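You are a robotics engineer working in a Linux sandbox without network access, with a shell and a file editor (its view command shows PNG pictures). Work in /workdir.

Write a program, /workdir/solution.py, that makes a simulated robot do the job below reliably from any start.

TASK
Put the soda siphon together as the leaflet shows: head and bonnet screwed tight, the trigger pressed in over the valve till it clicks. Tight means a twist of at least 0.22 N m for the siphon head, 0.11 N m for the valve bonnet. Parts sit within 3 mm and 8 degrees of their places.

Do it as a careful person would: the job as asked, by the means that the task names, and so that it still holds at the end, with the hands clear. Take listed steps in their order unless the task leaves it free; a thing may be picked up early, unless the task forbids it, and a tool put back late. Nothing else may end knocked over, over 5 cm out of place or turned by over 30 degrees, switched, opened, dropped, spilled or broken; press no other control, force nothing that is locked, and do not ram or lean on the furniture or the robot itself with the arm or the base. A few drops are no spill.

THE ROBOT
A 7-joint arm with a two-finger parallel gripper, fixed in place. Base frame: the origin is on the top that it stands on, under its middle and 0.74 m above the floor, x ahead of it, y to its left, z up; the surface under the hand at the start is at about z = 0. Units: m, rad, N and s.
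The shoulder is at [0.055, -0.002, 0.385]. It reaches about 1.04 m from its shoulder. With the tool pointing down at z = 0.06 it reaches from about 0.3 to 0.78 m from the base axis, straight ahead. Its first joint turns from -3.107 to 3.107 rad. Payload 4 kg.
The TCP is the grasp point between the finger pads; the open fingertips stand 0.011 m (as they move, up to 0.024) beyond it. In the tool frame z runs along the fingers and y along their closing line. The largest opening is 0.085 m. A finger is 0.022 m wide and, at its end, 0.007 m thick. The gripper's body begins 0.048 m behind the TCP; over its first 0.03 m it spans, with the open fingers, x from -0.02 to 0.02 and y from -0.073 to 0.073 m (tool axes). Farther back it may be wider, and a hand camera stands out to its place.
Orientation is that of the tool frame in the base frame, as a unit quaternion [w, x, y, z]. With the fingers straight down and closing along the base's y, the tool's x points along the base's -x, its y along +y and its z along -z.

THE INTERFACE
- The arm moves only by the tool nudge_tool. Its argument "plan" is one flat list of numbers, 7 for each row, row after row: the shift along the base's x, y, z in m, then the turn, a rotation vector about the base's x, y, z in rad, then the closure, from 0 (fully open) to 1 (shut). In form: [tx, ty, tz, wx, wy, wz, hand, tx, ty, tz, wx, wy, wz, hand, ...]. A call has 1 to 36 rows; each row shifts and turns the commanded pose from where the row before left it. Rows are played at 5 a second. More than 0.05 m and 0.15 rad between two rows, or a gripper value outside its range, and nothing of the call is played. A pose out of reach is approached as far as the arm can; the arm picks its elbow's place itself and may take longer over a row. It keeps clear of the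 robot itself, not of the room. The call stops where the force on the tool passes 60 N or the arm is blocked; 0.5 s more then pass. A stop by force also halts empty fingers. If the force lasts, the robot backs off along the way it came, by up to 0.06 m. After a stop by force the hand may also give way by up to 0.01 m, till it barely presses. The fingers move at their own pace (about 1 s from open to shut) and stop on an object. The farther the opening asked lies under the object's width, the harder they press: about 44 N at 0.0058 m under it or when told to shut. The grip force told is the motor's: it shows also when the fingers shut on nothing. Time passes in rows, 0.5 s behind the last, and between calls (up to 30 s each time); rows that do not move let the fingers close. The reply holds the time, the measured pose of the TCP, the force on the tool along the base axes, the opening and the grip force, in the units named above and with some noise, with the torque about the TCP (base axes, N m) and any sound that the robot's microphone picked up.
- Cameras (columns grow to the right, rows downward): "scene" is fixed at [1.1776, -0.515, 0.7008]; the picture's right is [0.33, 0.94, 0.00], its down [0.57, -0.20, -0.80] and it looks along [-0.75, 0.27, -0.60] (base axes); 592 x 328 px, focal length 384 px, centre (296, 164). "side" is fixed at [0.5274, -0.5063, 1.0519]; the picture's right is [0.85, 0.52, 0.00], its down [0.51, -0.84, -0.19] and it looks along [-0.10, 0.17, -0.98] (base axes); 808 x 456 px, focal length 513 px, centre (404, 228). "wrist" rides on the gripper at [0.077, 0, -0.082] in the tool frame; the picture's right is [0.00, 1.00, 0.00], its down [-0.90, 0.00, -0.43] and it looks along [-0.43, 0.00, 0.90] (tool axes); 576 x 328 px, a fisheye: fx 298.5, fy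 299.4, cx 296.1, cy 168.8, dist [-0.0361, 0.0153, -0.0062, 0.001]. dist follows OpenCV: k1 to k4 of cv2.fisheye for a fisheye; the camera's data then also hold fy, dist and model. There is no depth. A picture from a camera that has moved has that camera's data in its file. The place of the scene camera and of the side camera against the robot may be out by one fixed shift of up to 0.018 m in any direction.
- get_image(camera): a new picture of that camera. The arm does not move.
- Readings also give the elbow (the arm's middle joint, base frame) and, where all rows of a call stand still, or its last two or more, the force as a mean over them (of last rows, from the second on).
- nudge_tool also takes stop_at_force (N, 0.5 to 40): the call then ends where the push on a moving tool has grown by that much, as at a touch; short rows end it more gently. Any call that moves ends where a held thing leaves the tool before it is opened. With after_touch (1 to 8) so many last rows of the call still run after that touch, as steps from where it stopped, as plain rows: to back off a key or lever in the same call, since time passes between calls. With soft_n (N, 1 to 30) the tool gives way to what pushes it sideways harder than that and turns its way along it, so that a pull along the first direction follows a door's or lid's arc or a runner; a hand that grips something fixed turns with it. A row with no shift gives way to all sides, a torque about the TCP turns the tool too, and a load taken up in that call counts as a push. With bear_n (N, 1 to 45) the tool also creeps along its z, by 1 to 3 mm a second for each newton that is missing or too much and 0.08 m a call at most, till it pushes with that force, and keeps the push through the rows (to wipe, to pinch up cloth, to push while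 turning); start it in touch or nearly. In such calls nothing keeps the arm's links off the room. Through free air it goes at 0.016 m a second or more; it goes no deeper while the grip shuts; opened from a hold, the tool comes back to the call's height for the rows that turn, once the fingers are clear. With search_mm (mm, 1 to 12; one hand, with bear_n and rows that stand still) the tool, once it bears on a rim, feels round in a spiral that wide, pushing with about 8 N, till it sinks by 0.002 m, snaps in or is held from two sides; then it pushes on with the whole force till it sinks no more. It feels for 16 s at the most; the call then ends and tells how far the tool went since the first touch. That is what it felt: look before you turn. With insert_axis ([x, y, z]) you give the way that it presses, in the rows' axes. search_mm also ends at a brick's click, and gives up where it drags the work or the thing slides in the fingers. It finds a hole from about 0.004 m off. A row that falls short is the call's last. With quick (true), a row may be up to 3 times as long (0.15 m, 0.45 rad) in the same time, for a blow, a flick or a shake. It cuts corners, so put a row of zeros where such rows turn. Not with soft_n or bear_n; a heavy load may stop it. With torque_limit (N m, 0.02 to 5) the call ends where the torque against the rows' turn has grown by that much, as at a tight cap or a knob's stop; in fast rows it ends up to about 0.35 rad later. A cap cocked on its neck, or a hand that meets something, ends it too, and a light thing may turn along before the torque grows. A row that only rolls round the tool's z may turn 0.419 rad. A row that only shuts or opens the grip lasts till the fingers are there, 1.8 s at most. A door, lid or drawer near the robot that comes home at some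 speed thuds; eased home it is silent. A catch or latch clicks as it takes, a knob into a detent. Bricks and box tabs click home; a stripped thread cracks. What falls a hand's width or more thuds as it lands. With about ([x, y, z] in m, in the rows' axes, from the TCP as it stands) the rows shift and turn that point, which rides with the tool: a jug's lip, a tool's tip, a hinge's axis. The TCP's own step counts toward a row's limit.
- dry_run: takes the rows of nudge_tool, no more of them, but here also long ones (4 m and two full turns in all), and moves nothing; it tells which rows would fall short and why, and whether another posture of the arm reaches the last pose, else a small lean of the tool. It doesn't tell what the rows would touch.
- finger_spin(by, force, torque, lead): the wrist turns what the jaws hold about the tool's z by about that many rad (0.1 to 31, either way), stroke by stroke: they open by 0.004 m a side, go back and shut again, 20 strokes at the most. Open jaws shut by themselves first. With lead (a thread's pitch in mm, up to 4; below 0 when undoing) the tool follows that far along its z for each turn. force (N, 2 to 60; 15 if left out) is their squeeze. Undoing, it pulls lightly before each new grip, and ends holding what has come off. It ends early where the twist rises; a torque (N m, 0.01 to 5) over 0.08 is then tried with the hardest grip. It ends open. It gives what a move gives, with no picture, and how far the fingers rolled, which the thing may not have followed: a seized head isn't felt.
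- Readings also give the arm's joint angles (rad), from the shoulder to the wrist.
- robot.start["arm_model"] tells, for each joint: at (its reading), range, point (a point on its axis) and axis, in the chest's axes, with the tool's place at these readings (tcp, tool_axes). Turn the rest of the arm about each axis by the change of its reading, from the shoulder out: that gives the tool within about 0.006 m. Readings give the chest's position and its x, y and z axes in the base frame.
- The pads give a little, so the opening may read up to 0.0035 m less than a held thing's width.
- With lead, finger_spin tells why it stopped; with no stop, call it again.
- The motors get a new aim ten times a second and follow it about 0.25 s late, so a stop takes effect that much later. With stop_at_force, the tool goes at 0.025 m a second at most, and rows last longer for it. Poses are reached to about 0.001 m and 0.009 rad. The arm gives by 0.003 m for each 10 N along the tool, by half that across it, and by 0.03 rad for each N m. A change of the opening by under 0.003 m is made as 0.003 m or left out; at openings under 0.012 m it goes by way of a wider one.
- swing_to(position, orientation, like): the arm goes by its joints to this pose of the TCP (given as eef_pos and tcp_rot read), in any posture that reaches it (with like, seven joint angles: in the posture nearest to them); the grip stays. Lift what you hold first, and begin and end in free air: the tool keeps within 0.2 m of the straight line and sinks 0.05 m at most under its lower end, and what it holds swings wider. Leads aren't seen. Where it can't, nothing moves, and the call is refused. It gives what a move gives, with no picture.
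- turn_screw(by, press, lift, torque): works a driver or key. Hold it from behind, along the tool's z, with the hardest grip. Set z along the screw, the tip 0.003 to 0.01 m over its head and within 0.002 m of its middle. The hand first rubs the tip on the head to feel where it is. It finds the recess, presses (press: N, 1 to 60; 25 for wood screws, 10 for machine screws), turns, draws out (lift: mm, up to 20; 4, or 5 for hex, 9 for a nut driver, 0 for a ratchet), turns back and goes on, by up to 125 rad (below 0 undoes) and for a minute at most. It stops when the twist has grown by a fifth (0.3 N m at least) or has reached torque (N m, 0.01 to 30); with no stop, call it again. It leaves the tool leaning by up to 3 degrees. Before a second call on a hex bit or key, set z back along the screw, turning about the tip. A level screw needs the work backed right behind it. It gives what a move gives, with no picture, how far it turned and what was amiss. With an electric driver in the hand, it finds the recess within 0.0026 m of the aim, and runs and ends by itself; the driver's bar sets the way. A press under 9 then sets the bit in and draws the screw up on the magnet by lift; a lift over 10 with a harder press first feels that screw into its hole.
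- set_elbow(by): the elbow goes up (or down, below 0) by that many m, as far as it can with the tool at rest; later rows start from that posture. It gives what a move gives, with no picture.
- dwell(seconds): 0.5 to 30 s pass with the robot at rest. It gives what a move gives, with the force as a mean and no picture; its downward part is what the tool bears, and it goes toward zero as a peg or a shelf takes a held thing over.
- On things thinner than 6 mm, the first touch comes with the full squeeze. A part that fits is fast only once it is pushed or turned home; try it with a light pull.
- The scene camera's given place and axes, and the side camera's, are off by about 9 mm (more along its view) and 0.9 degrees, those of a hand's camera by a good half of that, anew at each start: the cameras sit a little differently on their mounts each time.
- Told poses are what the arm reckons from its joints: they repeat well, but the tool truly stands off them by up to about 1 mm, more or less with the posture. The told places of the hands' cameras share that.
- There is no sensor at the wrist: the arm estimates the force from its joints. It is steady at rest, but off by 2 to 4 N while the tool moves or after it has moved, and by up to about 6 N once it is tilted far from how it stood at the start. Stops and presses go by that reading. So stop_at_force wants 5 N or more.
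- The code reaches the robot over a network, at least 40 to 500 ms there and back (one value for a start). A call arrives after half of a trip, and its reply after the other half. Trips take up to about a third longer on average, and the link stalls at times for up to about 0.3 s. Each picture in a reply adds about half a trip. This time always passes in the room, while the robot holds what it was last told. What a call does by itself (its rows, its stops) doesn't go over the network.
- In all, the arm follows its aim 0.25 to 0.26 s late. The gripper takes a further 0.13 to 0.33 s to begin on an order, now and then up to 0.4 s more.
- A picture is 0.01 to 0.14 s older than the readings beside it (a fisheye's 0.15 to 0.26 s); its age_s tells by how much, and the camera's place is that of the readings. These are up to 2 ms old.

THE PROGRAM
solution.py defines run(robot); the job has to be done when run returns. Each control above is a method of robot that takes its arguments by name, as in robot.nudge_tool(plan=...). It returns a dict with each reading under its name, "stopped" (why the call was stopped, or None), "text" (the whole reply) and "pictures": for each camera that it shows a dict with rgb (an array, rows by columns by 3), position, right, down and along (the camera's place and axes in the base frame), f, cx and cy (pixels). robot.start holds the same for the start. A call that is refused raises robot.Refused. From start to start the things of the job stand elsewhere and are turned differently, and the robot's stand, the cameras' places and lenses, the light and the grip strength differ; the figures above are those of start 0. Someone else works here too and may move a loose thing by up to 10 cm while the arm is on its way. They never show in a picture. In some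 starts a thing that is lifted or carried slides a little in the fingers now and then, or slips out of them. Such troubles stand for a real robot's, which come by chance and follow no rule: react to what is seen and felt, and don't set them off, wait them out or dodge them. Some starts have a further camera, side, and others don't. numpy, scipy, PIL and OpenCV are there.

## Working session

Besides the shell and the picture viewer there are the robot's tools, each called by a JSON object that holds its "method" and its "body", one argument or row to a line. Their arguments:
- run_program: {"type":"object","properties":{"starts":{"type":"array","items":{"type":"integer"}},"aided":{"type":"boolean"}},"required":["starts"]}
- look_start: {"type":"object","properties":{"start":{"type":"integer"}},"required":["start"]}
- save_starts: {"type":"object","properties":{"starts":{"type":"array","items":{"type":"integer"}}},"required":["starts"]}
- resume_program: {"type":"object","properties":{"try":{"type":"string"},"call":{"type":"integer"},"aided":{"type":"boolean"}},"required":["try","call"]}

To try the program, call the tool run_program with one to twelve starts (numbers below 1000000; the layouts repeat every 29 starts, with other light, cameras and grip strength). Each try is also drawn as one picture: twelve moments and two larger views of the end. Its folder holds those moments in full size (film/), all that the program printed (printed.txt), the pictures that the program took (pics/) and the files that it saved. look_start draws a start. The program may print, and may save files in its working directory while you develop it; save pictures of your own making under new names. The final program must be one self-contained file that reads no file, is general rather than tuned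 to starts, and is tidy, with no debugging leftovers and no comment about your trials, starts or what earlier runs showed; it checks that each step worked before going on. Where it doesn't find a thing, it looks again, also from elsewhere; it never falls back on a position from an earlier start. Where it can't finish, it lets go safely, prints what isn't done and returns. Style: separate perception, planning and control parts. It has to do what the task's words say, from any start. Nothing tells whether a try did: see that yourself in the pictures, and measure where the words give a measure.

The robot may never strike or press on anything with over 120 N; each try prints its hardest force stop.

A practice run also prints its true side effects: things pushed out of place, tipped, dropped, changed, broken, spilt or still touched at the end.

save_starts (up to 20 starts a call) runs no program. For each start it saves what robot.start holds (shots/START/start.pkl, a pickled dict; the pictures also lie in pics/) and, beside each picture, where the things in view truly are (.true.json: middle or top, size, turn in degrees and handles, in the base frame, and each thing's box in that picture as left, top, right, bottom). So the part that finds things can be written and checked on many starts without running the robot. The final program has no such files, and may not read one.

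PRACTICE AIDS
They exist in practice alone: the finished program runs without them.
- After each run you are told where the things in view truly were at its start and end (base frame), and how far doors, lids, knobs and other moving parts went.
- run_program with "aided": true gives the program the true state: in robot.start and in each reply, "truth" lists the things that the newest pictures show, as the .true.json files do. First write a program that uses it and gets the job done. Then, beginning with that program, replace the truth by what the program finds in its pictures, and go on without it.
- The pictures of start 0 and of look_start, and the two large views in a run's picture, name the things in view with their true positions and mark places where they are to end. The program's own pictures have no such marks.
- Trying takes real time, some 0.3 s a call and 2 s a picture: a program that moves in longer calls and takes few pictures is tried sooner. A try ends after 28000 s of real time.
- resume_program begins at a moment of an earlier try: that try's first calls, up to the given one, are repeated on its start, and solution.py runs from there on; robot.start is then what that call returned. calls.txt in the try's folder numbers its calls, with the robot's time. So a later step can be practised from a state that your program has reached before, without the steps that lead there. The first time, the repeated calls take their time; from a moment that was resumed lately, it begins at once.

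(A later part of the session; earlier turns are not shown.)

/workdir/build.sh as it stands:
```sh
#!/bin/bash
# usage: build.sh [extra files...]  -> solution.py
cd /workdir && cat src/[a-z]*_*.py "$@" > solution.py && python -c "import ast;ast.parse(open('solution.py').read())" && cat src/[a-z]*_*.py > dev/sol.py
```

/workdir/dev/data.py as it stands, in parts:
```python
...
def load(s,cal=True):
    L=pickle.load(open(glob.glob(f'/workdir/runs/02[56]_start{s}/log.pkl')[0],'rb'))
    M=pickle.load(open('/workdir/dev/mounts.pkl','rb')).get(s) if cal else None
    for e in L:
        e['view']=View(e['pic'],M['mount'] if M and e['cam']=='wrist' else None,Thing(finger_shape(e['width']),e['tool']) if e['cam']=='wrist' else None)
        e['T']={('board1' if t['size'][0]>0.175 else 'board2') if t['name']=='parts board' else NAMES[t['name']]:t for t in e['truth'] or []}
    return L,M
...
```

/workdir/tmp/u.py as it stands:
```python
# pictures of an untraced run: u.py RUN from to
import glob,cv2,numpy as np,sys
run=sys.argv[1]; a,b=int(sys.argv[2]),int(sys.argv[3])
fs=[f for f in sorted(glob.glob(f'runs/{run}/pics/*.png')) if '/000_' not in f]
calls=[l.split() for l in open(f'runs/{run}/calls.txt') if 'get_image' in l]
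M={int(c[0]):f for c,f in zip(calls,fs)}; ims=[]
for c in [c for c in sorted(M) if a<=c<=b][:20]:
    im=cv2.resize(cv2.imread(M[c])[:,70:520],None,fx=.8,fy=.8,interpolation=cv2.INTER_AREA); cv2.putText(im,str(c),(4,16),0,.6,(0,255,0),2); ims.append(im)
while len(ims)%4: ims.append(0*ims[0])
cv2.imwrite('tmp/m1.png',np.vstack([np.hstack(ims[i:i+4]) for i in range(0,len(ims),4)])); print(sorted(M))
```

View /workdir/tmp/m1.png

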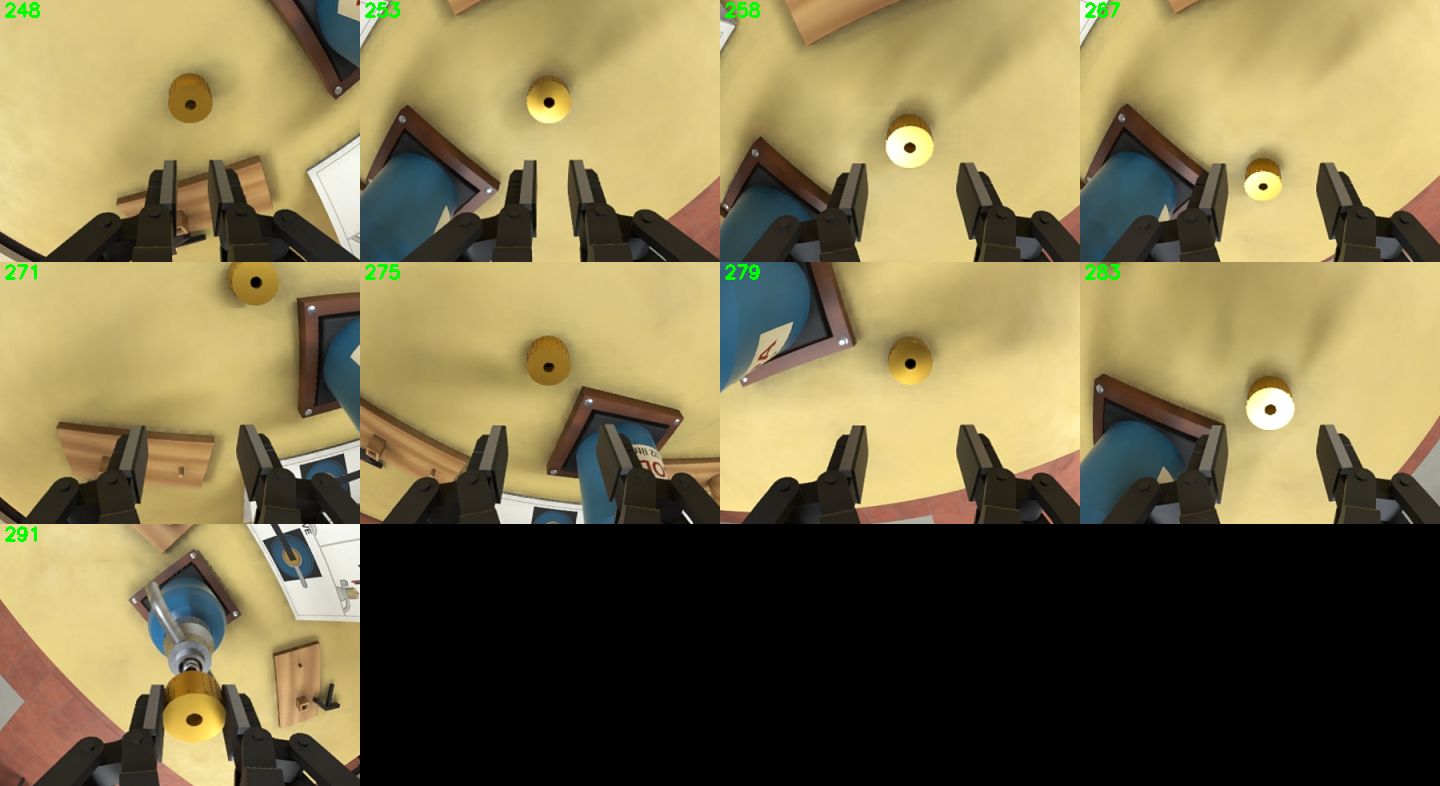

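```bash
cd /workdir && python tmp/u.py 050_start133 215 300
```

```text
[3, 5, 7, 9, 11, 13, 15, 17, 19, 22, 24, 26, 29, 34, 38, 45, 51, 53, 56, 61, 66, 74, 80, 82, 85, 90, 92, 95, 99, 104, 111, 113, 116, 120, 125, 134, 136, 145, 147, 205, 207, 210, 213, 217, 225, 228, 231, 235, 240, 251, 256, 260, 274, 278, 284, 295, 297, 305, 307, 309, 312, 317, 323, 331, 333, 335, 342, 349, 355, 357, 359, 362, 366, 370, 374, 379, 388, 390, 393, 397, 402, 411, 417, 419, 432, 434, 437, 442, 447, 457, 465, 467, 476, 478]
```

View /workdir/tmp/m1.png

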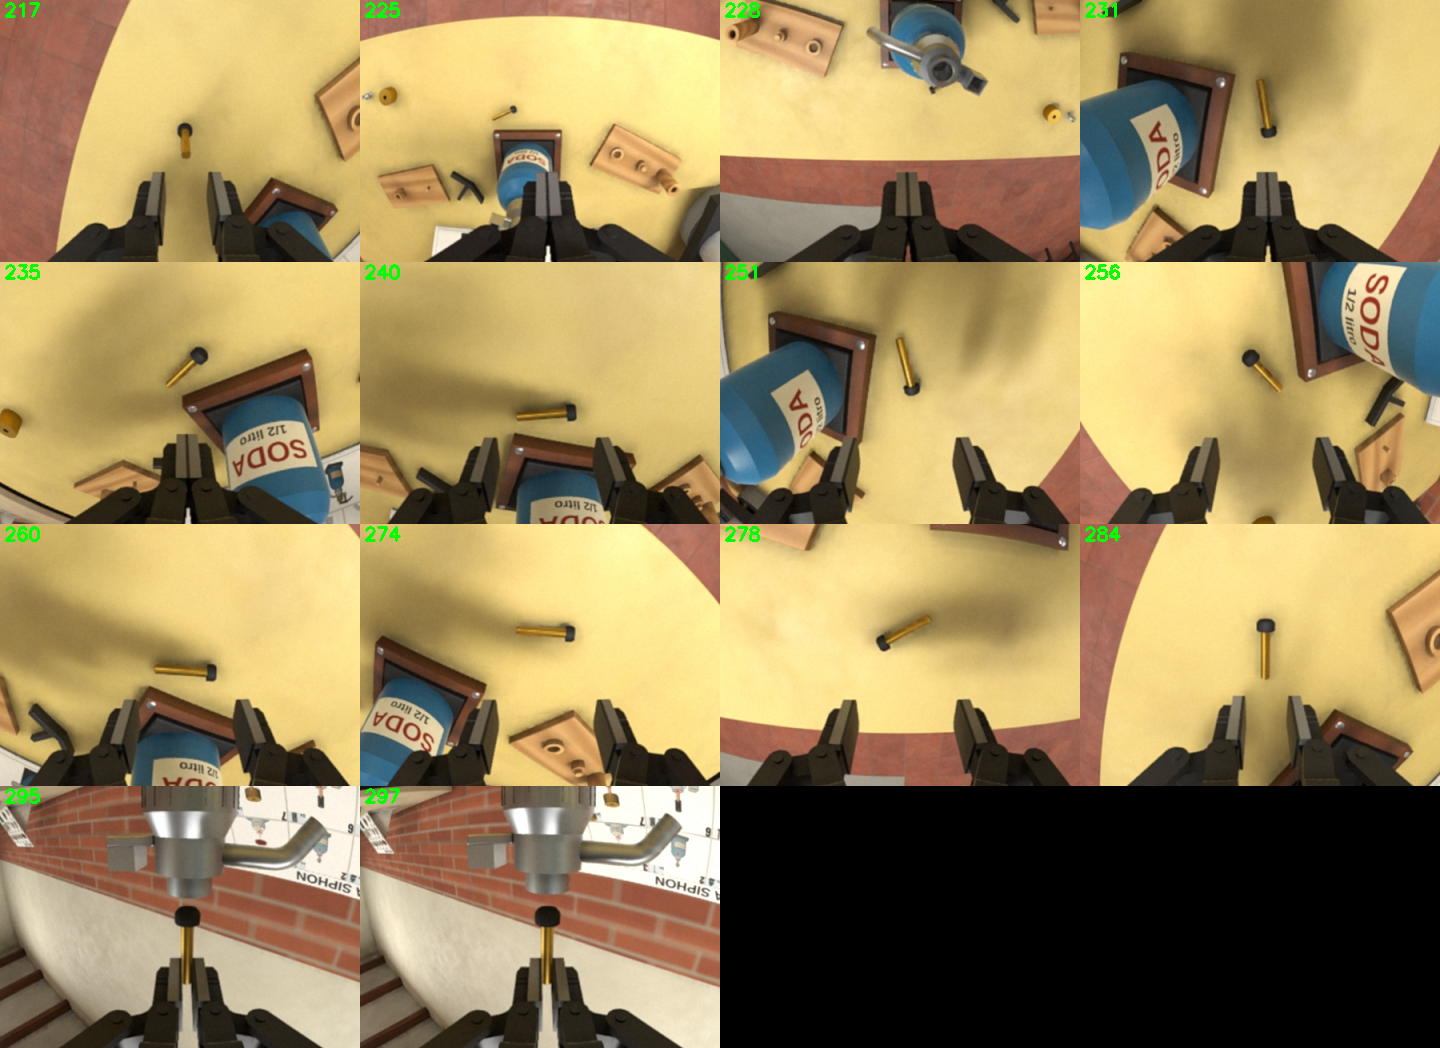

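```bash
cd /workdir && cat src/d2_handling.py
```

```text
BACK_OFF, LAY_RISE, DRAG_LIFT = 50 * MM, 30 * MM, 4 * MM
PICKING_GAP, PLACING_GAP = 0.2 * MM, -2 * MM    # as they let go, the fingers may brush what is under them


@dataclass(eq=False)
class Grip:
    """A way to hold a part: the tool's pose in the part's frame."""
    part: Part
    hold: Hold
    tool: np.ndarray
    cost: float = 0
    style: tuple = ()       # the same for grips that differ only by a turn of a round hold about its axis

    @property
    def kind(self):
        return self.style if self.part.is_round else self

    @cached_property
    def is_free(self):
        """Whether the hand can come and close without touching the rest of the part."""
        points = apply(inverse(self.tool), self.part.shape.points)
        boxes = hand_boxes(self.hold.width + 2 * MM, self.hold.opening)
        return box_gap(np.vstack([points, points + 10 * MM * Z]), *boxes, 1 * MM) > 0.3 * MM

    @cached_property
    def risk(self):
        """A cost for fingers that come close under an overhang."""
        if not self.hold.overhung:
            return 0
        points = apply(inverse(self.tool), self.part.shape.points)
        return 200 * (4 * MM - box_gap(points, *hand_boxes(self.hold.width + 10 * MM, self.hold.opening), 4 * MM))

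    @property
    def way_out(self):
        """The shift, in the tool's frame, by which the hand leaves: back, but not up against an overhang."""
        axis = (inverse(self.tool) @ self.hold.frame)[:3, 2]
        return -BACK_OFF * unit(Z - axis[2] * axis * (self.hold.overhung and abs(axis[2]) < 0.6))


def pinch(hold, lean, back, up):
    """The tool's pose in a hold's frame, and how long a stretch lies well between the pads.

    The hand leans from the hold's axis toward its x axis. A corner of the pads lies at the
    hold's low end; back and up draw the hand away from there, across and along the axis.
    """
    acute = min(lean, pi - lean)
    forward, across = np.array([-sin(acute), -cos(acute)]), np.array([cos(acute), -sin(acute)])
    corner = np.array([back - np.interp(acute, np.radians([0, 20, 45, 70, 90]), mm(-11, -7, 0, 3, 6)), hold.low + up])
    tip = corner - PAD_WIDTH / 2 * across
    line = np.c_[np.zeros(50), np.linspace(hold.low, hold.high, 50)] - tip
    bite = np.clip(-(line @ forward) / (2 * MM * sin(acute) ** 2 + 1e-9), 0, 1)
    between = bite * (np.abs(line @ across) < PAD_WIDTH / 2) * (line @ forward > -PAD_LENGTH)
    u, v = tip - fingertip(hold.width) * forward
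    if lean > pi / 2:
        v = hold.low + hold.high - v
    return shift(u, 0, v) @ turn(Y, pi + lean), between.mean() * (hold.high - hold.low)


def centred(tool, hold):
    """A tool pose in a part's frame, once the closing fingers have drawn the hold's axis between them."""
    local = inverse(tool) @ hold.frame @ shift(0, 0, (hold.low + hold.high) / 2)
    squared = turned(local, rotvec_onto(local[:3, 2], local[:3, 2] * [1, 0, 1]))
    squared[1, 3] = 0
    return tool @ local @ inverse(squared)


@cache
def grips_of(part):
    """A part's grips, their tool poses and their costs, which grow as the pads hold less of it."""
    grips, leans = [], np.radians([0, 15, 30, 45, 60, 66, 72, 80, 90, 100, 108, 120, 135, 150, 165, 180])
    for hold, lean, back, up in itertools.product(part.holds, leans, mm(-8, -4, 0, 2, 4, 6, 8), mm(0, 2, 5, 11)):
        tool, stretch = pinch(hold, lean, back, up)
        share = stretch / min(hold.high - hold.low, 18 * MM)
        least_back, most_back = -hold.width / 3 * (abs(cos(lean)) < 0.8), 8 * MM * (abs(cos(lean)) < 0.9)
        if share > 0.35 and least_back <= back <= most_back:
            cost = hold.cost + 2 * max(0, 1 - share) + 40 * back + 20 * up
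            grips += [Grip(part, hold, hold.frame @ turn(Z, side) @ tool @ turn(Z, flip), cost,
                           (lean, back, up, flip, hold, side if hold.sides == 2 else 0))
                      for flip in (0, pi) for side in circle(hold.sides)]
    return grips, np.array([grip.tool for grip in grips]), np.array([grip.cost for grip in grips])


@cache
def kinds_of_grips(part):
    """The fairly good grips, in lists of those that are the same but for a turn of a round part about its axis."""
    kinds = {}
    for grip in grips_of(part)[0]:
        kinds.setdefault(grip.kind, []).append(grip)
    return [kind for kind in kinds.values() if kind[0].cost < 1.5 and kind[0].is_free and kind[0].risk < 0.5]


@cache
def sideways_grips(part):
    """For each lean of the hand, the best grip on a part that lies with its y axis up."""
    grips = {}
    for grip in sorted(grips_of(part)[0], key=lambda grip: grip.cost):
        pick, key = part.shape.resting(Y) @ grip.tool, (grip.style[0], grip.style[3])
        if key not in grips and pick[2, 2] < -0.9 and lowest_point(pick, grip.hold.width) > 0.5 * MM and grip.is_free:
            grips[key] = grip
    return list(grips.values())


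def pinch_cost(points):
    """Cost, middle and width of what the pads would close on. The points are in the frame of the fingertips."""
    beyond = np.maximum(np.abs(points[:, 0]) - PAD_WIDTH / 2, points[:, 2])
    maybe, (x, y, z) = points[beyond < 1 * MM, 1], points[beyond < -1 * MM].T
    if len(y) < 6 or not 3 * MM < np.ptp(maybe) < 60 * MM:
        return np.inf, 0, 0
    one, other = x[y > y.max() - 0.7 * MM], x[y < y.min() + 0.7 * MM]
    skew = max(0, one.min() - other.max(), other.min() - one.max()) / np.ptp(maybe)
    taper = np.ptp(maybe) - np.ptp(y)
    bite = min(np.ptp(x), 12 * MM) + 2 * min(np.ptp(z), 5 * MM)
    cost = 4 * skew + 500 * taper + 150 * (22 * MM - bite) if skew < 0.4 and taper < 1.2 * MM else np.inf
    return cost, (maybe.min() + maybe.max()) / 2, round(np.ptp(maybe), 3)


def makeshift_grips(part, source, yaws):
    """Grips on any two opposite sides of a lying part, with the fingertips down on its top. They do for dragging."""
    points = apply(source, part.shape.points)
    for yaw, lean in itertools.product(yaws, np.radians([0, 10, -10, 20, -20, 32, -32, 45, -45, 60, -60])):
        height = points[:, 2].min() + 1 * MM + PAD_WIDTH / 2 * abs(sin(lean))
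        tips, along = shift(0, 0, height) @ pointing_down(yaw) @ turn(Y, lean), points @ heading(yaw)
        for offset in np.arange(along.min() - 8 * MM, along.max() + 8 * MM, max(1.5 * MM, part.shape.radius / 15)):
            pads = shift(offset * heading(yaw)) @ tips
            cost, middle, width = pinch_cost(apply(inverse(pads), points))
            if cost < np.inf:
                tool = inverse(source) @ pads @ shift(0, middle, -fingertip(width))
                hold = Hold(width, 0, 0, max(width - 4.5 * MM, 0), width + 9 * MM, frame=tool)
                yield Grip(part, hold, tool, cost, (lean, round(yaw, 1)))


def like_poses(part, T):
    """A part's pose and, if the part is alike at both ends, that pose reversed."""
    return np.array([T] + [part.shape.reversed(T)] * part.reversible)


def cheapest_chain(handling, placing, starts):
    """The steps of the cheapest chain of picks and lays, with one to three lays; none if there is no chain.

    A step is a station, a kind of grip and a grip of that kind, and handling holds each step's cost. The chain
    begins at one of the first few stations. Placing holds what each kind of grip costs at the goal.
    """
    costs, picks, lays = handling.min(axis=2), [], []
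    for _ in range(4):
        picks.append(costs + placing)
        lays.append(costs[starts:] + picks[-1][starts:].min(axis=1, keepdims=True))
        placing = lays[-1].min(axis=0)
    least, count, station = min((picks[n][start].min(), n, start) for n in (1, 2, 3) for start in range(starts))
    steps = [(station, picks[count][station].argmin())]
    for n in reversed(range(count)):
        station = starts + lays[n][:, steps[-1][1]].argmin()
        steps += [(station, steps[-1][1]), (station, picks[n][station].argmin())]
    return [(*step, handling[step].argmin()) for step in steps if least < np.inf]


@dataclass
class Transfer:
    """A planned pick and place: the part's poses, and the arm's postures on the way to each."""
    grip: Grip
    source: np.ndarray
    target: np.ndarray
    lift: float
    pick_posture: np.ndarray
    place_posture: np.ndarray
    cost: float


class Handler:
    """Plans how a part gets from where it lies to where it is wanted."""

    def __init__(self, planner):
        self.planner, self.world, self.kinematics = planner, planner.world, planner.kinematics
        self.misses = Counter()     # how often each style of grip has failed

    def rough_costs(self, tools, rise, width, least):
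        """What it costs at least to have the hand at each of these poses; infinite where it can't be."""
        possible = lowest_point(tools, width) > least
        for way in (tools, tools @ shift(0, 0, -BACK_OFF), shift(0, 0, rise) @ tools):
            possible &= self.kinematics.in_reach(way)
        stretch = np.abs(np.linalg.norm(self.kinematics.wrist(tools), axis=-1) - 0.52)
        return np.where(possible, 0.9 * (1 + tools[..., 2, 2]) + 2 * np.maximum(stretch - 0.12, 0), np.inf)

    def dock(self, grip, T, ways, near, placing):
        """Further cost and posture for the hand at a pose that it comes to from one way and leaves by another."""
        hold, skip = grip.hold, (grip.part.name,)
        opening, least = (hold.loose, PLACING_GAP) if placing else (hold.opening, PICKING_GAP)
        clearance = partial(self.world.hand_clearance, narrow=hold.width, wide=opening, skip=skip)
        gap = clearance(T)
        if gap < least or (gap < 0 and clearance(shift(0, 0, -least) @ T) < 0):
            return None
        middles, halves = (boxes[-len(HAND_BODY):] for boxes in hand_boxes(hold.width, opening))
        room = self.world.box_clearance(T, middles, halves, skip)
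        if room < 5 * MM:
            return None
        for way, share in itertools.product(ways, (0.4, 1)):
            if clearance(shift(share * (way - T)[:3, 3]) @ T) < least + (share - 0.4) * 2 * MM:
                return None
        found = self.planner.posture([*ways, T], near)
        return found and (found[0] + 60 * max(0, 20 * MM - room) + 180 * max(0, 1.5 * MM - gap), found[1])

    def lift_for(self, part, source):
        """How far a part goes straight up: out of any socket, and clear of its neighbours."""
        return next((lift for lift in mm(30, 50, 80, 110, 140)
                     if self.world.part_clearance(part, shift(0, 0, lift) @ source) > 12 * MM), 50 * MM)

    def pick(self, grip, source, lift, near):
        """Further cost and posture for taking a part with a grip, or None."""
        tool = source @ grip.tool
        return self.dock(grip, tool, [tool @ shift(0, 0, -BACK_OFF), shift(0, 0, lift) @ tool], near, placing=False)

    def place(self, grip, targets, costs, rise, near, among=4):
        """Cost, target and posture for about the best of some targets that a grip can put its part at."""
        tools, found = targets @ grip.tool, []
        costs = costs + self.rough_costs(tools, rise, grip.hold.width, PLACING_GAP) + 0.3 * (-tools[:, 2, 0]).clip(0)
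        for i in np.argsort(costs)[:np.isfinite(costs).sum()]:
            ways = [shift(0, 0, rise) @ tools[i], tools[i] @ shift(grip.way_out)]
            docked = self.dock(grip, tools[i], ways, near, placing=True)
            found += [(costs[i] + docked[0], targets[i], docked[1])] if docked else []
            if len(found) == among:
                break
        return min(found, key=lambda choice: choice[0], default=None)

    def sideways_cost(self, part, target, near):
        """What it costs to bring a part to a target, if it is picked up lying with its y axis up."""
        placings = (self.place(grip, target[None], grip.cost, 20 * MM, near) for grip in sideways_grips(part))
        return min(placed[0] if placed else 8 for placed in placings)

    def transfer(self, part, source, targets, costs, rise, near, tries=12):
        """About the cheapest way from a pose to one of some targets, or None. It comes down by the rise."""
        grips, tools, grip_costs = grips_of(part)
        targets, lift, width = np.array(targets), self.lift_for(part, source), part.holds[0].width
        sources = like_poses(part, source)
        picking = grip_costs + self.rough_costs(sources[:, None] @ tools, lift, width, PICKING_GAP)
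        picking += [0.4 * self.misses[grip.style] for grip in grips]
        rough = np.full(picking.shape, np.inf)
        for i in np.flatnonzero(np.isfinite(picking).any(axis=0)):
            if i == 0 or not part.is_round or np.isinf(rough[:, i - 1]).all() or grips[i - 1].style != grips[i].style:
                placing = (costs + self.rough_costs(targets @ tools[i], rise, width, PLACING_GAP)).min()
            rough[:, i] = picking[:, i] + placing
        rough += self.planner.random.uniform(0, 0.02, rough.shape)
        best, awkward = None, set()
        for k, i in zip(*np.unravel_index(np.argsort(rough, axis=None)[:np.isfinite(rough).sum()], rough.shape)):
            grip = grips[i]
            if best and (tries <= 0 or rough[k, i] > best.cost):
                break
            if grip.kind in awkward or not grip.is_free:
                continue
            picked = self.pick(grip, sources[k], lift, near)
            if not picked or (best and rough[k, i] + picked[0] > best.cost):
                tries -= 0.1 * bool(best)
                continue
            placed = self.place(grip, targets, costs, rise, picked[1])
            if not placed or picking[k, i] + placed[0] > rough[k, i] + 2.5:
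                awkward.add(grip.kind)
            if not placed:
                continue
            tries -= 1
            cost = picking[k, i] + picked[0] + placed[0] + grip.risk
            if best is None or cost < best.cost:
                best = Transfer(grip, sources[k], placed[1], lift, picked[1], placed[2], cost)
        return best

    def ways_out(self, part, source):
        """Level shifts that take a lying part, past everything else, into the open and well within reach."""
        world, middle, ranked = self.world, apply(source, part.shape.middle), []

        def gap(way):
            box = shift(way + DRAG_LIFT * Z) @ source
            return world.box_clearance(box, part.shape.middle[None], part.shape.half[None], (part.name,))

        for azimuth, length in itertools.product(circle(16), mm(40, 80, 130)):
            way = length * heading(azimuth)
            if min(gap(share * way) for share in np.linspace(0.1, 1, 10)) > min(gap(0 * way), 2 * MM) - 0.5 * MM:
                ranked.append((world.openness(middle + way, part) - 0.2 * length, way))
        ranked.sort(key=lambda pair: -pair[0])
        return spaced([way for _, way in ranked if world.table.depth(middle + way) > 0.04], 0.025)[:12]

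    def dragging(self, part, source, near):
        """A way to draw a part into the open, if it lies hemmed in or nearly out of reach; or None."""
        middle = apply(source, part.shape.middle)
        neighbour = min((thing for name, thing in self.world.things.items() if name != part.name),
                        key=lambda thing: np.linalg.norm(apply(thing.pose, thing.shape.points) - middle, axis=1).min())
        yaws = np.r_[yaw_of(neighbour.pose) + circle(24), atan2(source[1, 2], source[0, 2]) + circle(4)]
        grips = list(makeshift_grips(part, source, yaws))
        tools = np.reshape([source @ grip.tool for grip in grips], (-1, 4, 4))
        costs = self.rough_costs(tools, DRAG_LIFT, 0, -3 * MM)
        costs += [grip.cost + 0.4 * self.misses[grip.style] for grip in grips]
        best, ways = None, self.ways_out(part, source)
        for i in np.argsort(costs)[:np.isfinite(costs).sum()]:
            grip, tool = grips[i], tools[i]
            if best and costs[i] > best.cost - 0.5:
                break
            if self.world.hand_clearance(tool, grip.hold.width, grip.hold.opening, (part.name,)) < 0:
                continue
            for way in ways:
                ends = [tool @ shift(0, 0, -BACK_OFF), shift(way + DRAG_LIFT * Z) @ tool]
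                docked = grip.is_free and self.dock(grip, tool, ends, near, placing=False)
                if docked:
                    if best is None or costs[i] + docked[0] < best.cost:
                        best = Transfer(grip, source, shift(way) @ source, DRAG_LIFT, docked[1], None,
                                        costs[i] + docked[0])
                    break
        return best

    @staticmethod
    def lays(part, spots):
        """The poses in which a part may rest on some spots; a row for each, with its turns if the part is round."""
        rolls = np.array([turn(Z, angle) for angle in circle(24 if part.is_round else 1)])
        return np.array([shift(spot) @ turn(Z, yaw) @ part.shape.resting(up) @ rolls for spot in spots
                         for up in part.rests for yaw in circle(1 if part.is_round and abs(up[2]) == 1 else 8)])

    def laying(self, grip, spots, near):
        """A way to lay down a part that is already held, or None."""
        placed = self.place(grip, self.lays(grip.part, spots).reshape(-1, 4, 4), 0, LAY_RISE, near)
        return placed and Transfer(grip, None, placed[1], 0, None, placed[2], placed[0])

    def stopover(self, part, source, spots, targets, rise, near):
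        """A way to lay a part down on a free spot: the first step of the cheapest chain to one of the targets.

        The chains are ranked by rough costs. The steps of the best one are checked in full, until one holds.
        """
        kinds, sources = kinds_of_grips(part), like_poses(part, source)
        stations = [*sources, *self.lays(part, spots)[:, 0]]
        lifts = [self.lift_for(part, T) for T in sources] + [LAY_RISE] * (len(stations) - len(sources))
        tools = np.array([[grip.tool for grip in kind] for kind in kinds])
        handling = np.array([self.rough_costs(T @ tools, lift, part.holds[0].width, PICKING_GAP)
                             for T, lift in zip(stations, lifts)]) + [[kind[0].cost + 1.5] for kind in kinds]
        handling += np.linspace(0, 0.5, len(stations))[:, None, None]
        placings = {style: self.place(grip, targets, 0, rise, near, 1) or [np.inf]
                    for style, grip in {kind[0].style: kind[0] for kind in kinds}.items()}
        placing, postures = np.array([placings[kind[0].style][0] for kind in kinds]), {}
        while chain := cheapest_chain(handling, placing, len(sources)):
            unchecked = [step for step in chain if step not in postures]
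            if not unchecked:
                (start, kind, one), (lay, _, other) = chain[:2]
                cost = sum(handling[step] - 0.5 for step in chain) + placing[chain[-1][1]]
                return Transfer(kinds[kind][one], stations[start], stations[lay] @ tools[kind, other]
                                @ inverse(tools[kind, one]), lifts[start], postures[chain[0]], postures[chain[1]], cost)
            for step in unchecked:
                picked = self.pick(kinds[step[1]][step[2]], stations[step[0]], lifts[step[0]], near)
                further, postures[step] = picked or (np.inf, None)
                handling[step] += further - 1
                if not picked:
                    break
        return None
```

```bash
cd /workdir && python - <<'E'
import glob,pickle,numpy as np
H=[];B=[];C=[]
for f in sorted(glob.glob('/workdir/runs/0[45]?_*/calls.pkl')):
    if int(f.split('/')[3][:3]) not in (47,49,51): continue
    F,_=pickle.load(open(f,'rb'))
    h=[c for c in F if c['k'].get('torque_limit')==0.6 and c['tag']=='screw_head']; b=[c for c in F if c['n']=='finger_spin']
    if not h: continue
    H.append(h[-1]['r']['wrist_torque'][2]); 
    print(f.split('/')[3],'head tz',H[-1],'|',b[-1]['r']['stopped'][:90],'|',[l for l in b[-1]['r']['text'].split('\n') if 'rolled' in l][0][:40],'|',{str(c['r'].get('heard'))[:40] for c in F if c['r'].get('heard')})
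E
./build.sh dev/trace.py
```

```text
047_start102 head tz 0.09 | the twist at the wrist rose to the torque asked for | fingers rolled: 0.035 | {'thud', 'snap'}
047_start103 head tz 0.04 | the twist at the wrist rose to the torque asked for | fingers rolled: 0.035 | {'snap'}
047_start104 head tz 0.02 | the twist at the wrist rose to the torque asked for | fingers rolled: 0.035 | {'snap'}
047_start105 head tz 0.09 | the twist at the wrist rose to the torque asked for | fingers rolled: 0.017 | {'snap'}
047_start106 head tz 0.08 | the twist at the wrist rose to the torque asked for | fingers rolled: 0.035 | {'snap'}
047_start107 head tz 0.18 | the twist at the wrist rose to the torque asked for | fingers rolled: 0.035 | {'snap'}
047_start109 head tz -0.04 | the twist at the wrist rose to the torque asked for | fingers rolled: 0.035 | {'snap'}
047_start111 head tz 0.0 | the twist at the wrist rose to the torque asked for | fingers rolled: 0.035 | {'snap'}
047_start112 head tz 0.03 | the twist at the wrist rose to the torque asked for | fingers rolled: 0.035 | {'thud', 'snap'}
047_start113 head tz 0.2 | the twist at the wrist rose to the torque asked for | fingers rolled: 0.035 | {'snap'}
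049_start114 head tz -0.05 | the twist at the wrist rose to the torque asked for | fingers rolled: 0.017 | {'snap'}
049_start115 head tz 0.03 | the twist at the wrist rose to the torque asked for | fingers rolled: 0.035 | {'snap'}
049_start116 head tz 0.64 | the twist at the wrist rose to the torque asked for | fingers rolled: 0.035 | {'thud', 'snap'}
049_start117 head tz -0.02 | the twist at the wrist rose to the torque asked for | fingers rolled: 0.035 | {'snap'}
049_start118 head tz 0.38 | the twist at the wrist rose to the torque asked for | fingers rolled: 0.035 | {'snap'}
049_start119 head tz 0.05 | the twist at the wrist rose to the torque asked for | fingers rolled: 0.017 | {'snap'}
049_start120 head tz 0.1 | the twist at the wrist rose to the torque asked for | fingers rolled: 0.035 | {'thud', 'snap'}
049_start121 head tz 0.13 | the twist at the wrist rose to the torque asked for | fingers rolled: 0.035 | {'thud', 'snap'}
049_start122 head tz -0.26 | the twist at the wrist rose to the torque asked for | fingers rolled: 0.035 | {'snap', 'thud, thud'}
049_start123 head tz -0.13 | the twist at the wrist rose to the torque asked for | fingers rolled: 0.0 | {'thud', 'snap'}
049_start124 head tz 0.3 | the twist at the wrist rose to the torque asked for | fingers rolled: 0.035 | {'snap'}
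051_start131 head tz -0.08 | the twist at the wrist rose to the torque asked for | fingers rolled: 0.035 | {'snap'}
051_start132 head tz 0.04 | the twist at the wrist rose to the torque asked for | fingers rolled: 0.0 | {'snap'}
051_start133 head tz 0.18 | the twist at the wrist rose to the torque asked for | fingers rolled: 0.017 | {'snap'}
051_start135 head tz -0.14 | the twist at the wrist rose to the torque asked for | fingers rolled: 0.035 | {'snap'}
```

{"method": "run_program", "body": {
  "starts": [138,139,140,141,142,143,144,145,146,147,148,149],
  "aided": true
}}

```text
start 138: the program ran to its end; ended at 903 s after 370 calls; force stops 0; side effects: none; picture: runs/053_start138/film.png
truly, at the start (base frame, m): dip tube middle [0.162, -0.311, 0.078], turned 22.0 degrees; neck seal middle [0.218, -0.289, 0.027], turned 22.0 degrees; valve stem middle [0.541, -0.262, 0.023], turned 127.0 degrees; valve spring middle [0.532, -0.101, 0.012], turned -135.0 degrees; siphon head middle [0.527, -0.345, 0.016], turned -164.0 degrees; valve bonnet middle [0.517, -0.195, 0.011], turned -14.0 degrees; siphon trigger middle [0.702, -0.362, 0.007], turned 89.0 degrees; parts board middle [0.218, -0.289, 0.036], turned 22.0 degrees; siphon bottle middle [0.4, -0.19, 0.078], turned 0.0 degrees
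truly, at the end (base frame, m): dip tube middle [0.4, -0.19, 0.106], turned 55.0 degrees; neck seal middle [0.401, -0.19, 0.16], turned 47.0 degrees; valve stem middle [0.4, -0.19, 0.2], turned -58.0 degrees; valve spring middle [0.4, -0.19, 0.196], turned 67.0 degrees; siphon head middle [0.39, -0.186, 0.172], turned 158.0 degrees; valve bonnet middle [0.4, -0.19, 0.203], turned 119.0 degrees; siphon trigger middle [0.432, -0.204, 0.206], turned 157.0 degrees; siphon bottle middle [0.4, -0.19, 0.078], turned 1.0 degrees; leaflet middle [0.415, 0.089, 0.133], turned 1.0 degrees; parts board middle [0.64, -0.15, 0.017], turned 0.0 degrees; parts board middle [0.218, -0.289, 0.036], turned 22.0 degrees
The spring: it no longer lies where it was seen.
The siphon is put together.

start 139: the program ran to its end; ended at 820 s after 332 calls; force stops 0; side effects: none; picture: runs/053_start139/film.png
truly, at the start (base frame, m): dip tube middle [0.169, -0.258, 0.078], turned 7.0 degrees; neck seal middle [0.228, -0.25, 0.027], turned 7.0 degrees; valve stem middle [0.414, -0.042, 0.023], turned -144.0 degrees; valve spring middle [0.471, -0.336, 0.012], turned 19.0 degrees; siphon head middle [0.676, -0.254, 0.016], turned -110.0 degrees; valve bonnet middle [0.474, -0.261, 0.011], turned -171.0 degrees; siphon trigger middle [0.716, -0.1, 0.007], turned 92.0 degrees; leaflet middle [0.506, 0.16, 0.133], turned 7.0 degrees; siphon bottle middle [0.4, -0.14, 0.078], turned 0.0 degrees; parts board middle [0.591, -0.093, 0.017], turned 19.0 degrees
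truly, at the end (base frame, m): dip tube middle [0.4, -0.14, 0.106], turned 42.0 degrees; neck seal middle [0.4, -0.141, 0.16], turned 107.0 degrees; valve stem middle [0.4, -0.14, 0.2], turned -114.0 degrees; siphon head middle [0.389, -0.138, 0.172], turned 170.0 degrees; valve bonnet middle [0.4, -0.14, 0.203], turned -157.0 degrees; siphon trigger middle [0.435, -0.146, 0.206], turned 170.0 degrees; siphon bottle middle [0.4, -0.14, 0.078], turned 0.0 degrees; parts board middle [0.591, -0.093, 0.017], turned 19.0 degrees; leaflet middle [0.506, 0.16, 0.133], turned 7.0 degrees; parts board middle [0.228, -0.25, 0.036], turned 7.0 degrees
The siphon is put together.

start 140: the program ran to its end; ended at 955 s after 376 calls; force stops 0; side effects: none; picture: runs/053_start140/film.png
truly, at the start (base frame, m): dip tube middle [0.25, -0.178, 0.078], turned 15.0 degrees; neck seal middle [0.308, -0.163, 0.027], turned 15.0 degrees; valve stem middle [0.717, -0.224, 0.023], turned 122.0 degrees; valve spring middle [0.497, -0.049, 0.012], turned 99.0 degrees; siphon head middle [0.818, -0.266, 0.016], turned 170.0 degrees; valve bonnet middle [0.661, -0.125, 0.011], turned -138.0 degrees; siphon trigger middle [0.577, -0.278, 0.007], turned 74.0 degrees; siphon bottle middle [0.55, -0.14, 0.078], turned 0.0 degrees; parts board middle [0.308, -0.163, 0.036], turned 15.0 degrees
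truly, at the end (base frame, m): dip tube middle [0.55, -0.141, 0.106], turned 61.0 degrees; neck seal middle [0.55, -0.141, 0.16], turned 46.0 degrees; valve stem middle [0.551, -0.141, 0.2], turned -76.0 degrees; valve spring middle [0.55, -0.141, 0.196], turned -89.0 degrees; siphon head middle [0.54, -0.136, 0.172], turned 157.0 degrees; valve bonnet middle [0.55, -0.14, 0.203], turned -1.0 degrees; siphon trigger middle [0.582, -0.154, 0.206], turned 156.0 degrees; siphon bottle middle [0.55, -0.14, 0.078], turned -1.0 degrees; leaflet middle [0.617, 0.146, 0.133], turned 8.0 degrees; parts board middle [0.79, -0.1, 0.017], turned 0.0 degrees
The head: it slipped out of the fingers.
The trigger: it slipped out of the fingers.
The siphon is put together.

start 141: the program ran to its end; ended at 925 s after 365 calls; force stops 0; side effects: none; picture: runs/053_start141/film.png
truly, at the start (base frame, m): dip tube middle [0.789, 0.156, 0.078], turned 164.0 degrees; neck seal middle [0.732, 0.173, 0.027], turned 164.0 degrees; valve stem middle [0.722, 0.256, 0.005], turned 165.0 degrees; valve spring middle [0.232, 0.375, 0.012], turned 36.0 degrees; siphon head middle [0.301, 0.254, 0.016], turned 19.0 degrees; valve bonnet middle [0.444, 0.165, 0.011], turned -41.0 degrees; siphon trigger middle [0.579, 0.335, 0.007], turned -151.0 degrees
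truly, at the end (base frame, m): dip tube middle [0.55, 0.19, 0.106], turned -143.0 degrees; neck seal middle [0.55, 0.19, 0.16], turned 40.0 degrees; valve stem middle [0.55, 0.19, 0.2], turned 13.0 degrees; valve spring middle [0.55, 0.19, 0.196], turned 114.0 degrees; siphon head middle [0.558, 0.198, 0.172], turned 46.0 degrees; valve bonnet middle [0.55, 0.19, 0.203], turned 20.0 degrees; siphon trigger middle [0.526, 0.165, 0.206], turned 47.0 degrees; siphon bottle middle [0.55, 0.19, 0.078], turned 179.0 degrees; leaflet middle [0.668, -0.056, 0.133], turned 170.0 degrees; parts board middle [0.31, 0.15, 0.017], turned 180.0 degrees; parts board middle [0.732, 0.173, 0.036], turned 164.0 degrees
The tube: it slipped out of the fingers.
The siphon is put together.

start 142: the program ran to its end; ended at 881 s after 334 calls; force stops 0; side effects: none; picture: runs/053_start142/film.png
truly, at the start (base frame, m): dip tube middle [0.297, -0.133, 0.078], turned 35.0 degrees; neck seal middle [0.346, -0.099, 0.027], turned 35.0 degrees; valve stem middle [0.689, -0.018, 0.023], turned -1.0 degrees; valve spring middle [0.497, -0.256, 0.012], turned 115.0 degrees; siphon head middle [0.698, -0.249, 0.016], turned 32.0 degrees; valve bonnet middle [0.834, -0.304, 0.011], turned -145.0 degrees; siphon trigger middle [0.609, -0.298, 0.007], turned -53.0 degrees; leaflet middle [0.531, 0.141, 0.133], turned -3.0 degrees; siphon bottle middle [0.55, -0.14, 0.078], turned 0.0 degrees
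truly, at the end (base frame, m): dip tube middle [0.55, -0.14, 0.106], turned 48.0 degrees; neck seal middle [0.55, -0.141, 0.16], turned 50.0 degrees; valve stem middle [0.55, -0.14, 0.2], turned 159.0 degrees; valve spring middle [0.55, -0.14, 0.196], turned -83.0 degrees; siphon head middle [0.54, -0.135, 0.172], turned 151.0 degrees; valve bonnet middle [0.55, -0.14, 0.203], turned 90.0 degrees; siphon trigger middle [0.58, -0.157, 0.206], turned 150.0 degrees; siphon bottle middle [0.55, -0.14, 0.078], turned -1.0 degrees; leaflet middle [0.531, 0.141, 0.133], turned -3.0 degrees; parts board middle [0.79, -0.1, 0.017], turned 0.0 degrees; parts board middle [0.346, -0.099, 0.036], turned 35.0 degrees
The siphon is put together.

start 143: the program ran to its end; ended at 1084 s after 410 calls; force stops 0; side effects: none; picture: runs/053_start143/film.png
truly, at the start (base frame, m): dip tube middle [0.142, -0.253, 0.078], turned 21.0 degrees; neck seal middle [0.198, -0.231, 0.027], turned 21.0 degrees; valve stem middle [0.372, -0.194, 0.023], turned 176.0 degrees; valve spring middle [0.353, -0.242, 0.012], turned -34.0 degrees; siphon head middle [0.353, -0.391, 0.016], turned 137.0 degrees; valve bonnet middle [0.816, -0.311, 0.011], turned 22.0 degrees; siphon trigger middle [0.431, -0.125, 0.007], turned 34.0 degrees; siphon bottle middle [0.45, -0.24, 0.078], turned 0.0 degrees; leaflet middle [0.491, 0.015, 0.133], turned -13.0 degrees; parts board middle [0.69, -0.2, 0.017], turned 0.0 degrees
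truly, at the end (base frame, m): dip tube middle [0.45, -0.24, 0.106], turned 50.0 degrees; neck seal middle [0.45, -0.241, 0.16], turned 109.0 degrees; valve stem middle [0.45, -0.24, 0.2], turned 41.0 degrees; valve spring middle [0.449, -0.24, 0.196], turned 117.0 degrees; siphon head middle [0.44, -0.235, 0.172], turned 154.0 degrees; valve bonnet middle [0.45, -0.24, 0.203], turned 157.0 degrees; siphon trigger middle [0.481, -0.256, 0.206], turned 154.0 degrees; siphon bottle middle [0.45, -0.24, 0.078], turned -1.0 degrees; leaflet middle [0.491, 0.015, 0.133], turned -13.0 degrees; parts board middle [0.69, -0.2, 0.017], turned 0.0 degrees
The tube: it slipped out of the fingers.
The seal: it slipped out of the fingers.
The trigger: no free way was found.
The trigger: no free way was found.
The trigger: no free way was found.
The trigger: no free way was found.
The siphon is put together.

start 144: the program ran to its end; ended at 1146 s after 417 calls; force stops 0; side effects: none; picture: runs/053_start144/film.png
truly, at the start (base frame, m): dip tube middle [0.067, -0.275, 0.078], turned -74.0 degrees; neck seal middle [0.083, -0.333, 0.027], turned -74.0 degrees; valve stem middle [0.186, -0.528, 0.023], turned 121.0 degrees; valve spring middle [0.292, -0.639, 0.012], turned 176.0 degrees; siphon head middle [0.367, -0.718, 0.016], turned -63.0 degrees; valve bonnet middle [0.233, -0.611, 0.011], turned -160.0 degrees; siphon trigger middle [0.482, -0.548, 0.019], turned 64.0 degrees; leaflet middle [0.552, -0.266, 0.133], turned -57.0 degrees
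truly, at the end (base frame, m): dip tube middle [0.326, -0.453, 0.106], turned 9.0 degrees; neck seal middle [0.326, -0.454, 0.16], turned 11.0 degrees; siphon head middle [0.322, -0.442, 0.172], turned 110.0 degrees; valve bonnet middle [0.325, -0.453, 0.203], turned -75.0 degrees; siphon trigger middle [0.337, -0.486, 0.206], turned 110.0 degrees; siphon bottle middle [0.325, -0.453, 0.078], turned -45.0 degrees; leaflet middle [0.552, -0.266, 0.133], turned -57.0 degrees; parts board middle [0.504, -0.613, 0.017], turned -53.0 degrees
The stem: it slipped out of the fingers.
The bonnet: it slipped out of the fingers.
The siphon is put together.

start 145: the program ran to its end; ended at 909 s after 326 calls; force stops 0; side effects: none; picture: runs/053_start145/film.png
truly, at the start (base frame, m): dip tube middle [0.146, -0.303, 0.078], turned -19.0 degrees; neck seal middle [0.203, -0.323, 0.027], turned -19.0 degrees; valve stem middle [0.288, -0.156, 0.023], turned -100.0 degrees; valve spring middle [0.48, -0.378, 0.012], turned 133.0 degrees; siphon head middle [0.671, -0.306, 0.016], turned 146.0 degrees; valve bonnet middle [0.826, -0.108, 0.011], turned -52.0 degrees; siphon trigger middle [0.521, -0.13, 0.007], turned -85.0 degrees; siphon bottle middle [0.45, -0.24, 0.078], turned 0.0 degrees; parts board middle [0.203, -0.323, 0.036], turned -19.0 degrees; leaflet middle [0.472, 0.047, 0.133], turned -2.0 degrees
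truly, at the end (base frame, m): dip tube middle [0.449, -0.24, 0.106], turned 19.0 degrees; neck seal middle [0.45, -0.241, 0.16], turned 21.0 degrees; valve stem middle [0.45, -0.241, 0.2], turned 64.0 degrees; valve spring middle [0.449, -0.24, 0.196], turned -101.0 degrees; siphon head middle [0.44, -0.235, 0.172], turned 151.0 degrees; valve bonnet middle [0.45, -0.24, 0.203], turned 135.0 degrees; siphon trigger middle [0.481, -0.257, 0.206], turned 152.0 degrees; siphon bottle middle [0.45, -0.24, 0.078], turned -1.0 degrees; leaflet middle [0.472, 0.047, 0.133], turned -2.0 degrees; parts board middle [0.69, -0.2, 0.017], turned 0.0 degrees
The siphon is put together.

start 146: the program ran to its end; ended at 874 s after 356 calls; force stops 0; side effects: none; picture: runs/053_start146/film.png
truly, at the start (base frame, m): dip tube middle [0.258, -0.238, 0.078], turned 16.0 degrees; neck seal middle [0.316, -0.221, 0.027], turned 16.0 degrees; valve stem middle [0.27, -0.153, 0.005], turned -164.0 degrees; valve spring middle [0.375, -0.075, 0.012], turned 98.0 degrees; siphon head middle [0.601, -0.043, 0.016], turned 71.0 degrees; valve bonnet middle [0.737, -0.267, 0.011], turned 24.0 degrees; siphon trigger middle [0.792, -0.132, 0.013], turned 151.0 degrees; leaflet middle [0.602, 0.144, 0.133], turned 3.0 degrees; siphon bottle middle [0.5, -0.14, 0.078], turned 0.0 degrees
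truly, at the end (base frame, m): dip tube middle [0.5, -0.14, 0.106], turned 53.0 degrees; neck seal middle [0.501, -0.14, 0.16], turned 45.0 degrees; valve stem middle [0.499, -0.141, 0.2], turned 139.0 degrees; valve spring middle [0.5, -0.141, 0.196], turned -107.0 degrees; siphon head middle [0.489, -0.138, 0.172], turned 170.0 degrees; valve bonnet middle [0.5, -0.14, 0.203], turned -125.0 degrees; siphon trigger middle [0.534, -0.146, 0.206], turned 169.0 degrees; siphon bottle middle [0.5, -0.14, 0.078], turned 1.0 degrees; leaflet middle [0.602, 0.144, 0.133], turned 3.0 degrees; parts board middle [0.316, -0.221, 0.036], turned 17.0 degrees
The tube: it slipped out of the fingers.
The siphon is put together.

start 147: the program ran to its end; ended at 944 s after 344 calls; force stops 0; side effects: none; picture: runs/053_start147/film.png
truly, at the start (base frame, m): dip tube middle [0.151, -0.211, 0.078], turned -68.0 degrees; neck seal middle [0.173, -0.267, 0.027], turned -68.0 degrees; valve stem middle [0.015, -0.388, 0.023], turned 2.0 degrees; valve spring middle [0.196, -0.646, 0.012], turned 109.0 degrees; siphon head middle [0.117, -0.51, 0.016], turned -132.0 degrees; valve bonnet middle [0.417, -0.77, 0.011], turned 99.0 degrees; siphon trigger middle [0.261, -0.611, 0.007], turned 79.0 degrees; siphon bottle middle [0.29, -0.488, 0.078], turned -45.0 degrees; parts board middle [0.173, -0.267, 0.036], turned -68.0 degrees
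truly, at the end (base frame, m): dip tube middle [0.29, -0.488, 0.106], turned 48.0 degrees; neck seal middle [0.29, -0.489, 0.16], turned 15.0 degrees; valve stem middle [0.29, -0.488, 0.2], turned 112.0 degrees; siphon head middle [0.287, -0.477, 0.172], turned 108.0 degrees; valve bonnet middle [0.29, -0.488, 0.203], turned -149.0 degrees; siphon trigger middle [0.301, -0.521, 0.206], turned 108.0 degrees; siphon bottle middle [0.29, -0.488, 0.078], turned -45.0 degrees; leaflet middle [0.527, -0.341, 0.133], turned -45.0 degrees; parts board middle [0.488, -0.629, 0.017], turned -45.0 degrees
The trigger: it no longer lies where it was seen.
The siphon is put together.

start 148: the program ran to its end; ended at 925 s after 354 calls; force stops 0; side effects: none; picture: runs/053_start148/film.png
truly, at the start (base frame, m): dip tube middle [0.83, -0.09, 0.078], turned 153.0 degrees; neck seal middle [0.776, -0.063, 0.027], turned 153.0 degrees; valve stem middle [0.527, -0.097, 0.023], turned -138.0 degrees; valve spring middle [0.386, -0.14, 0.012], turned 20.0 degrees; siphon head middle [0.515, 0.093, 0.016], turned -48.0 degrees; valve bonnet middle [0.373, 0.145, 0.011], turned 173.0 degrees; siphon trigger middle [0.287, -0.142, 0.007], turned -1.0 degrees; leaflet middle [0.668, -0.294, 0.133], turned 177.0 degrees; parts board middle [0.31, -0.05, 0.017], turned 180.0 degrees
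truly, at the end (base frame, m): dip tube middle [0.55, -0.01, 0.106], turned 5.0 degrees; neck seal middle [0.551, -0.01, 0.16], turned 34.0 degrees; valve stem middle [0.549, -0.01, 0.2], turned -134.0 degrees; valve spring middle [0.549, -0.01, 0.196], turned 89.0 degrees; siphon head middle [0.561, -0.007, 0.172], turned 16.0 degrees; valve bonnet middle [0.55, -0.01, 0.203], turned -163.0 degrees; siphon trigger middle [0.516, -0.02, 0.206], turned 17.0 degrees; siphon bottle middle [0.55, -0.01, 0.078], turned 179.0 degrees; parts board middle [0.31, -0.05, 0.017], turned 180.0 degrees; leaflet middle [0.668, -0.294, 0.133], turned 177.0 degrees
The trigger: it no longer lies where it was seen.
The siphon is put together.

start 149: the program ran to its end; ended at 1002 s after 388 calls; force stops 0; side effects: none; picture: runs/053_start149/film.png
truly, at the start (base frame, m): dip tube middle [0.174, -0.206, 0.078], turned 1.0 degrees; neck seal middle [0.234, -0.205, 0.027], turned 1.0 degrees; valve stem middle [0.543, -0.422, 0.023], turned 0.0 degrees; valve spring middle [0.463, -0.319, 0.012], turned -139.0 degrees; siphon head middle [0.626, -0.348, 0.016], turned 65.0 degrees; valve bonnet middle [0.379, -0.308, 0.011], turned -153.0 degrees; siphon trigger middle [0.769, -0.432, 0.007], turned 140.0 degrees; siphon bottle middle [0.5, -0.24, 0.078], turned 0.0 degrees; leaflet middle [0.557, 0.043, 0.133], turned 7.0 degrees; parts board middle [0.74, -0.2, 0.017], turned 0.0 degrees; parts board middle [0.234, -0.205, 0.036], turned 1.0 degrees
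truly, at the end (base frame, m): dip tube middle [0.5, -0.24, 0.106], turned 21.0 degrees; neck seal middle [0.5, -0.24, 0.16], turned 48.0 degrees; valve stem middle [0.5, -0.241, 0.2], turned -150.0 degrees; valve spring middle [0.5, -0.24, 0.196], turned 19.0 degrees; siphon head middle [0.49, -0.235, 0.172], turned 154.0 degrees; valve bonnet middle [0.5, -0.24, 0.203], turned 49.0 degrees; siphon trigger middle [0.532, -0.256, 0.206], turned 153.0 degrees; siphon bottle middle [0.5, -0.24, 0.078], turned 0.0 degrees; leaflet middle [0.557, 0.043, 0.133], turned 7.0 degrees; parts board middle [0.74, -0.2, 0.017], turned 0.0 degrees
The spring: the fingers closed to 10.1 mm on it.
The siphon is put together.
```

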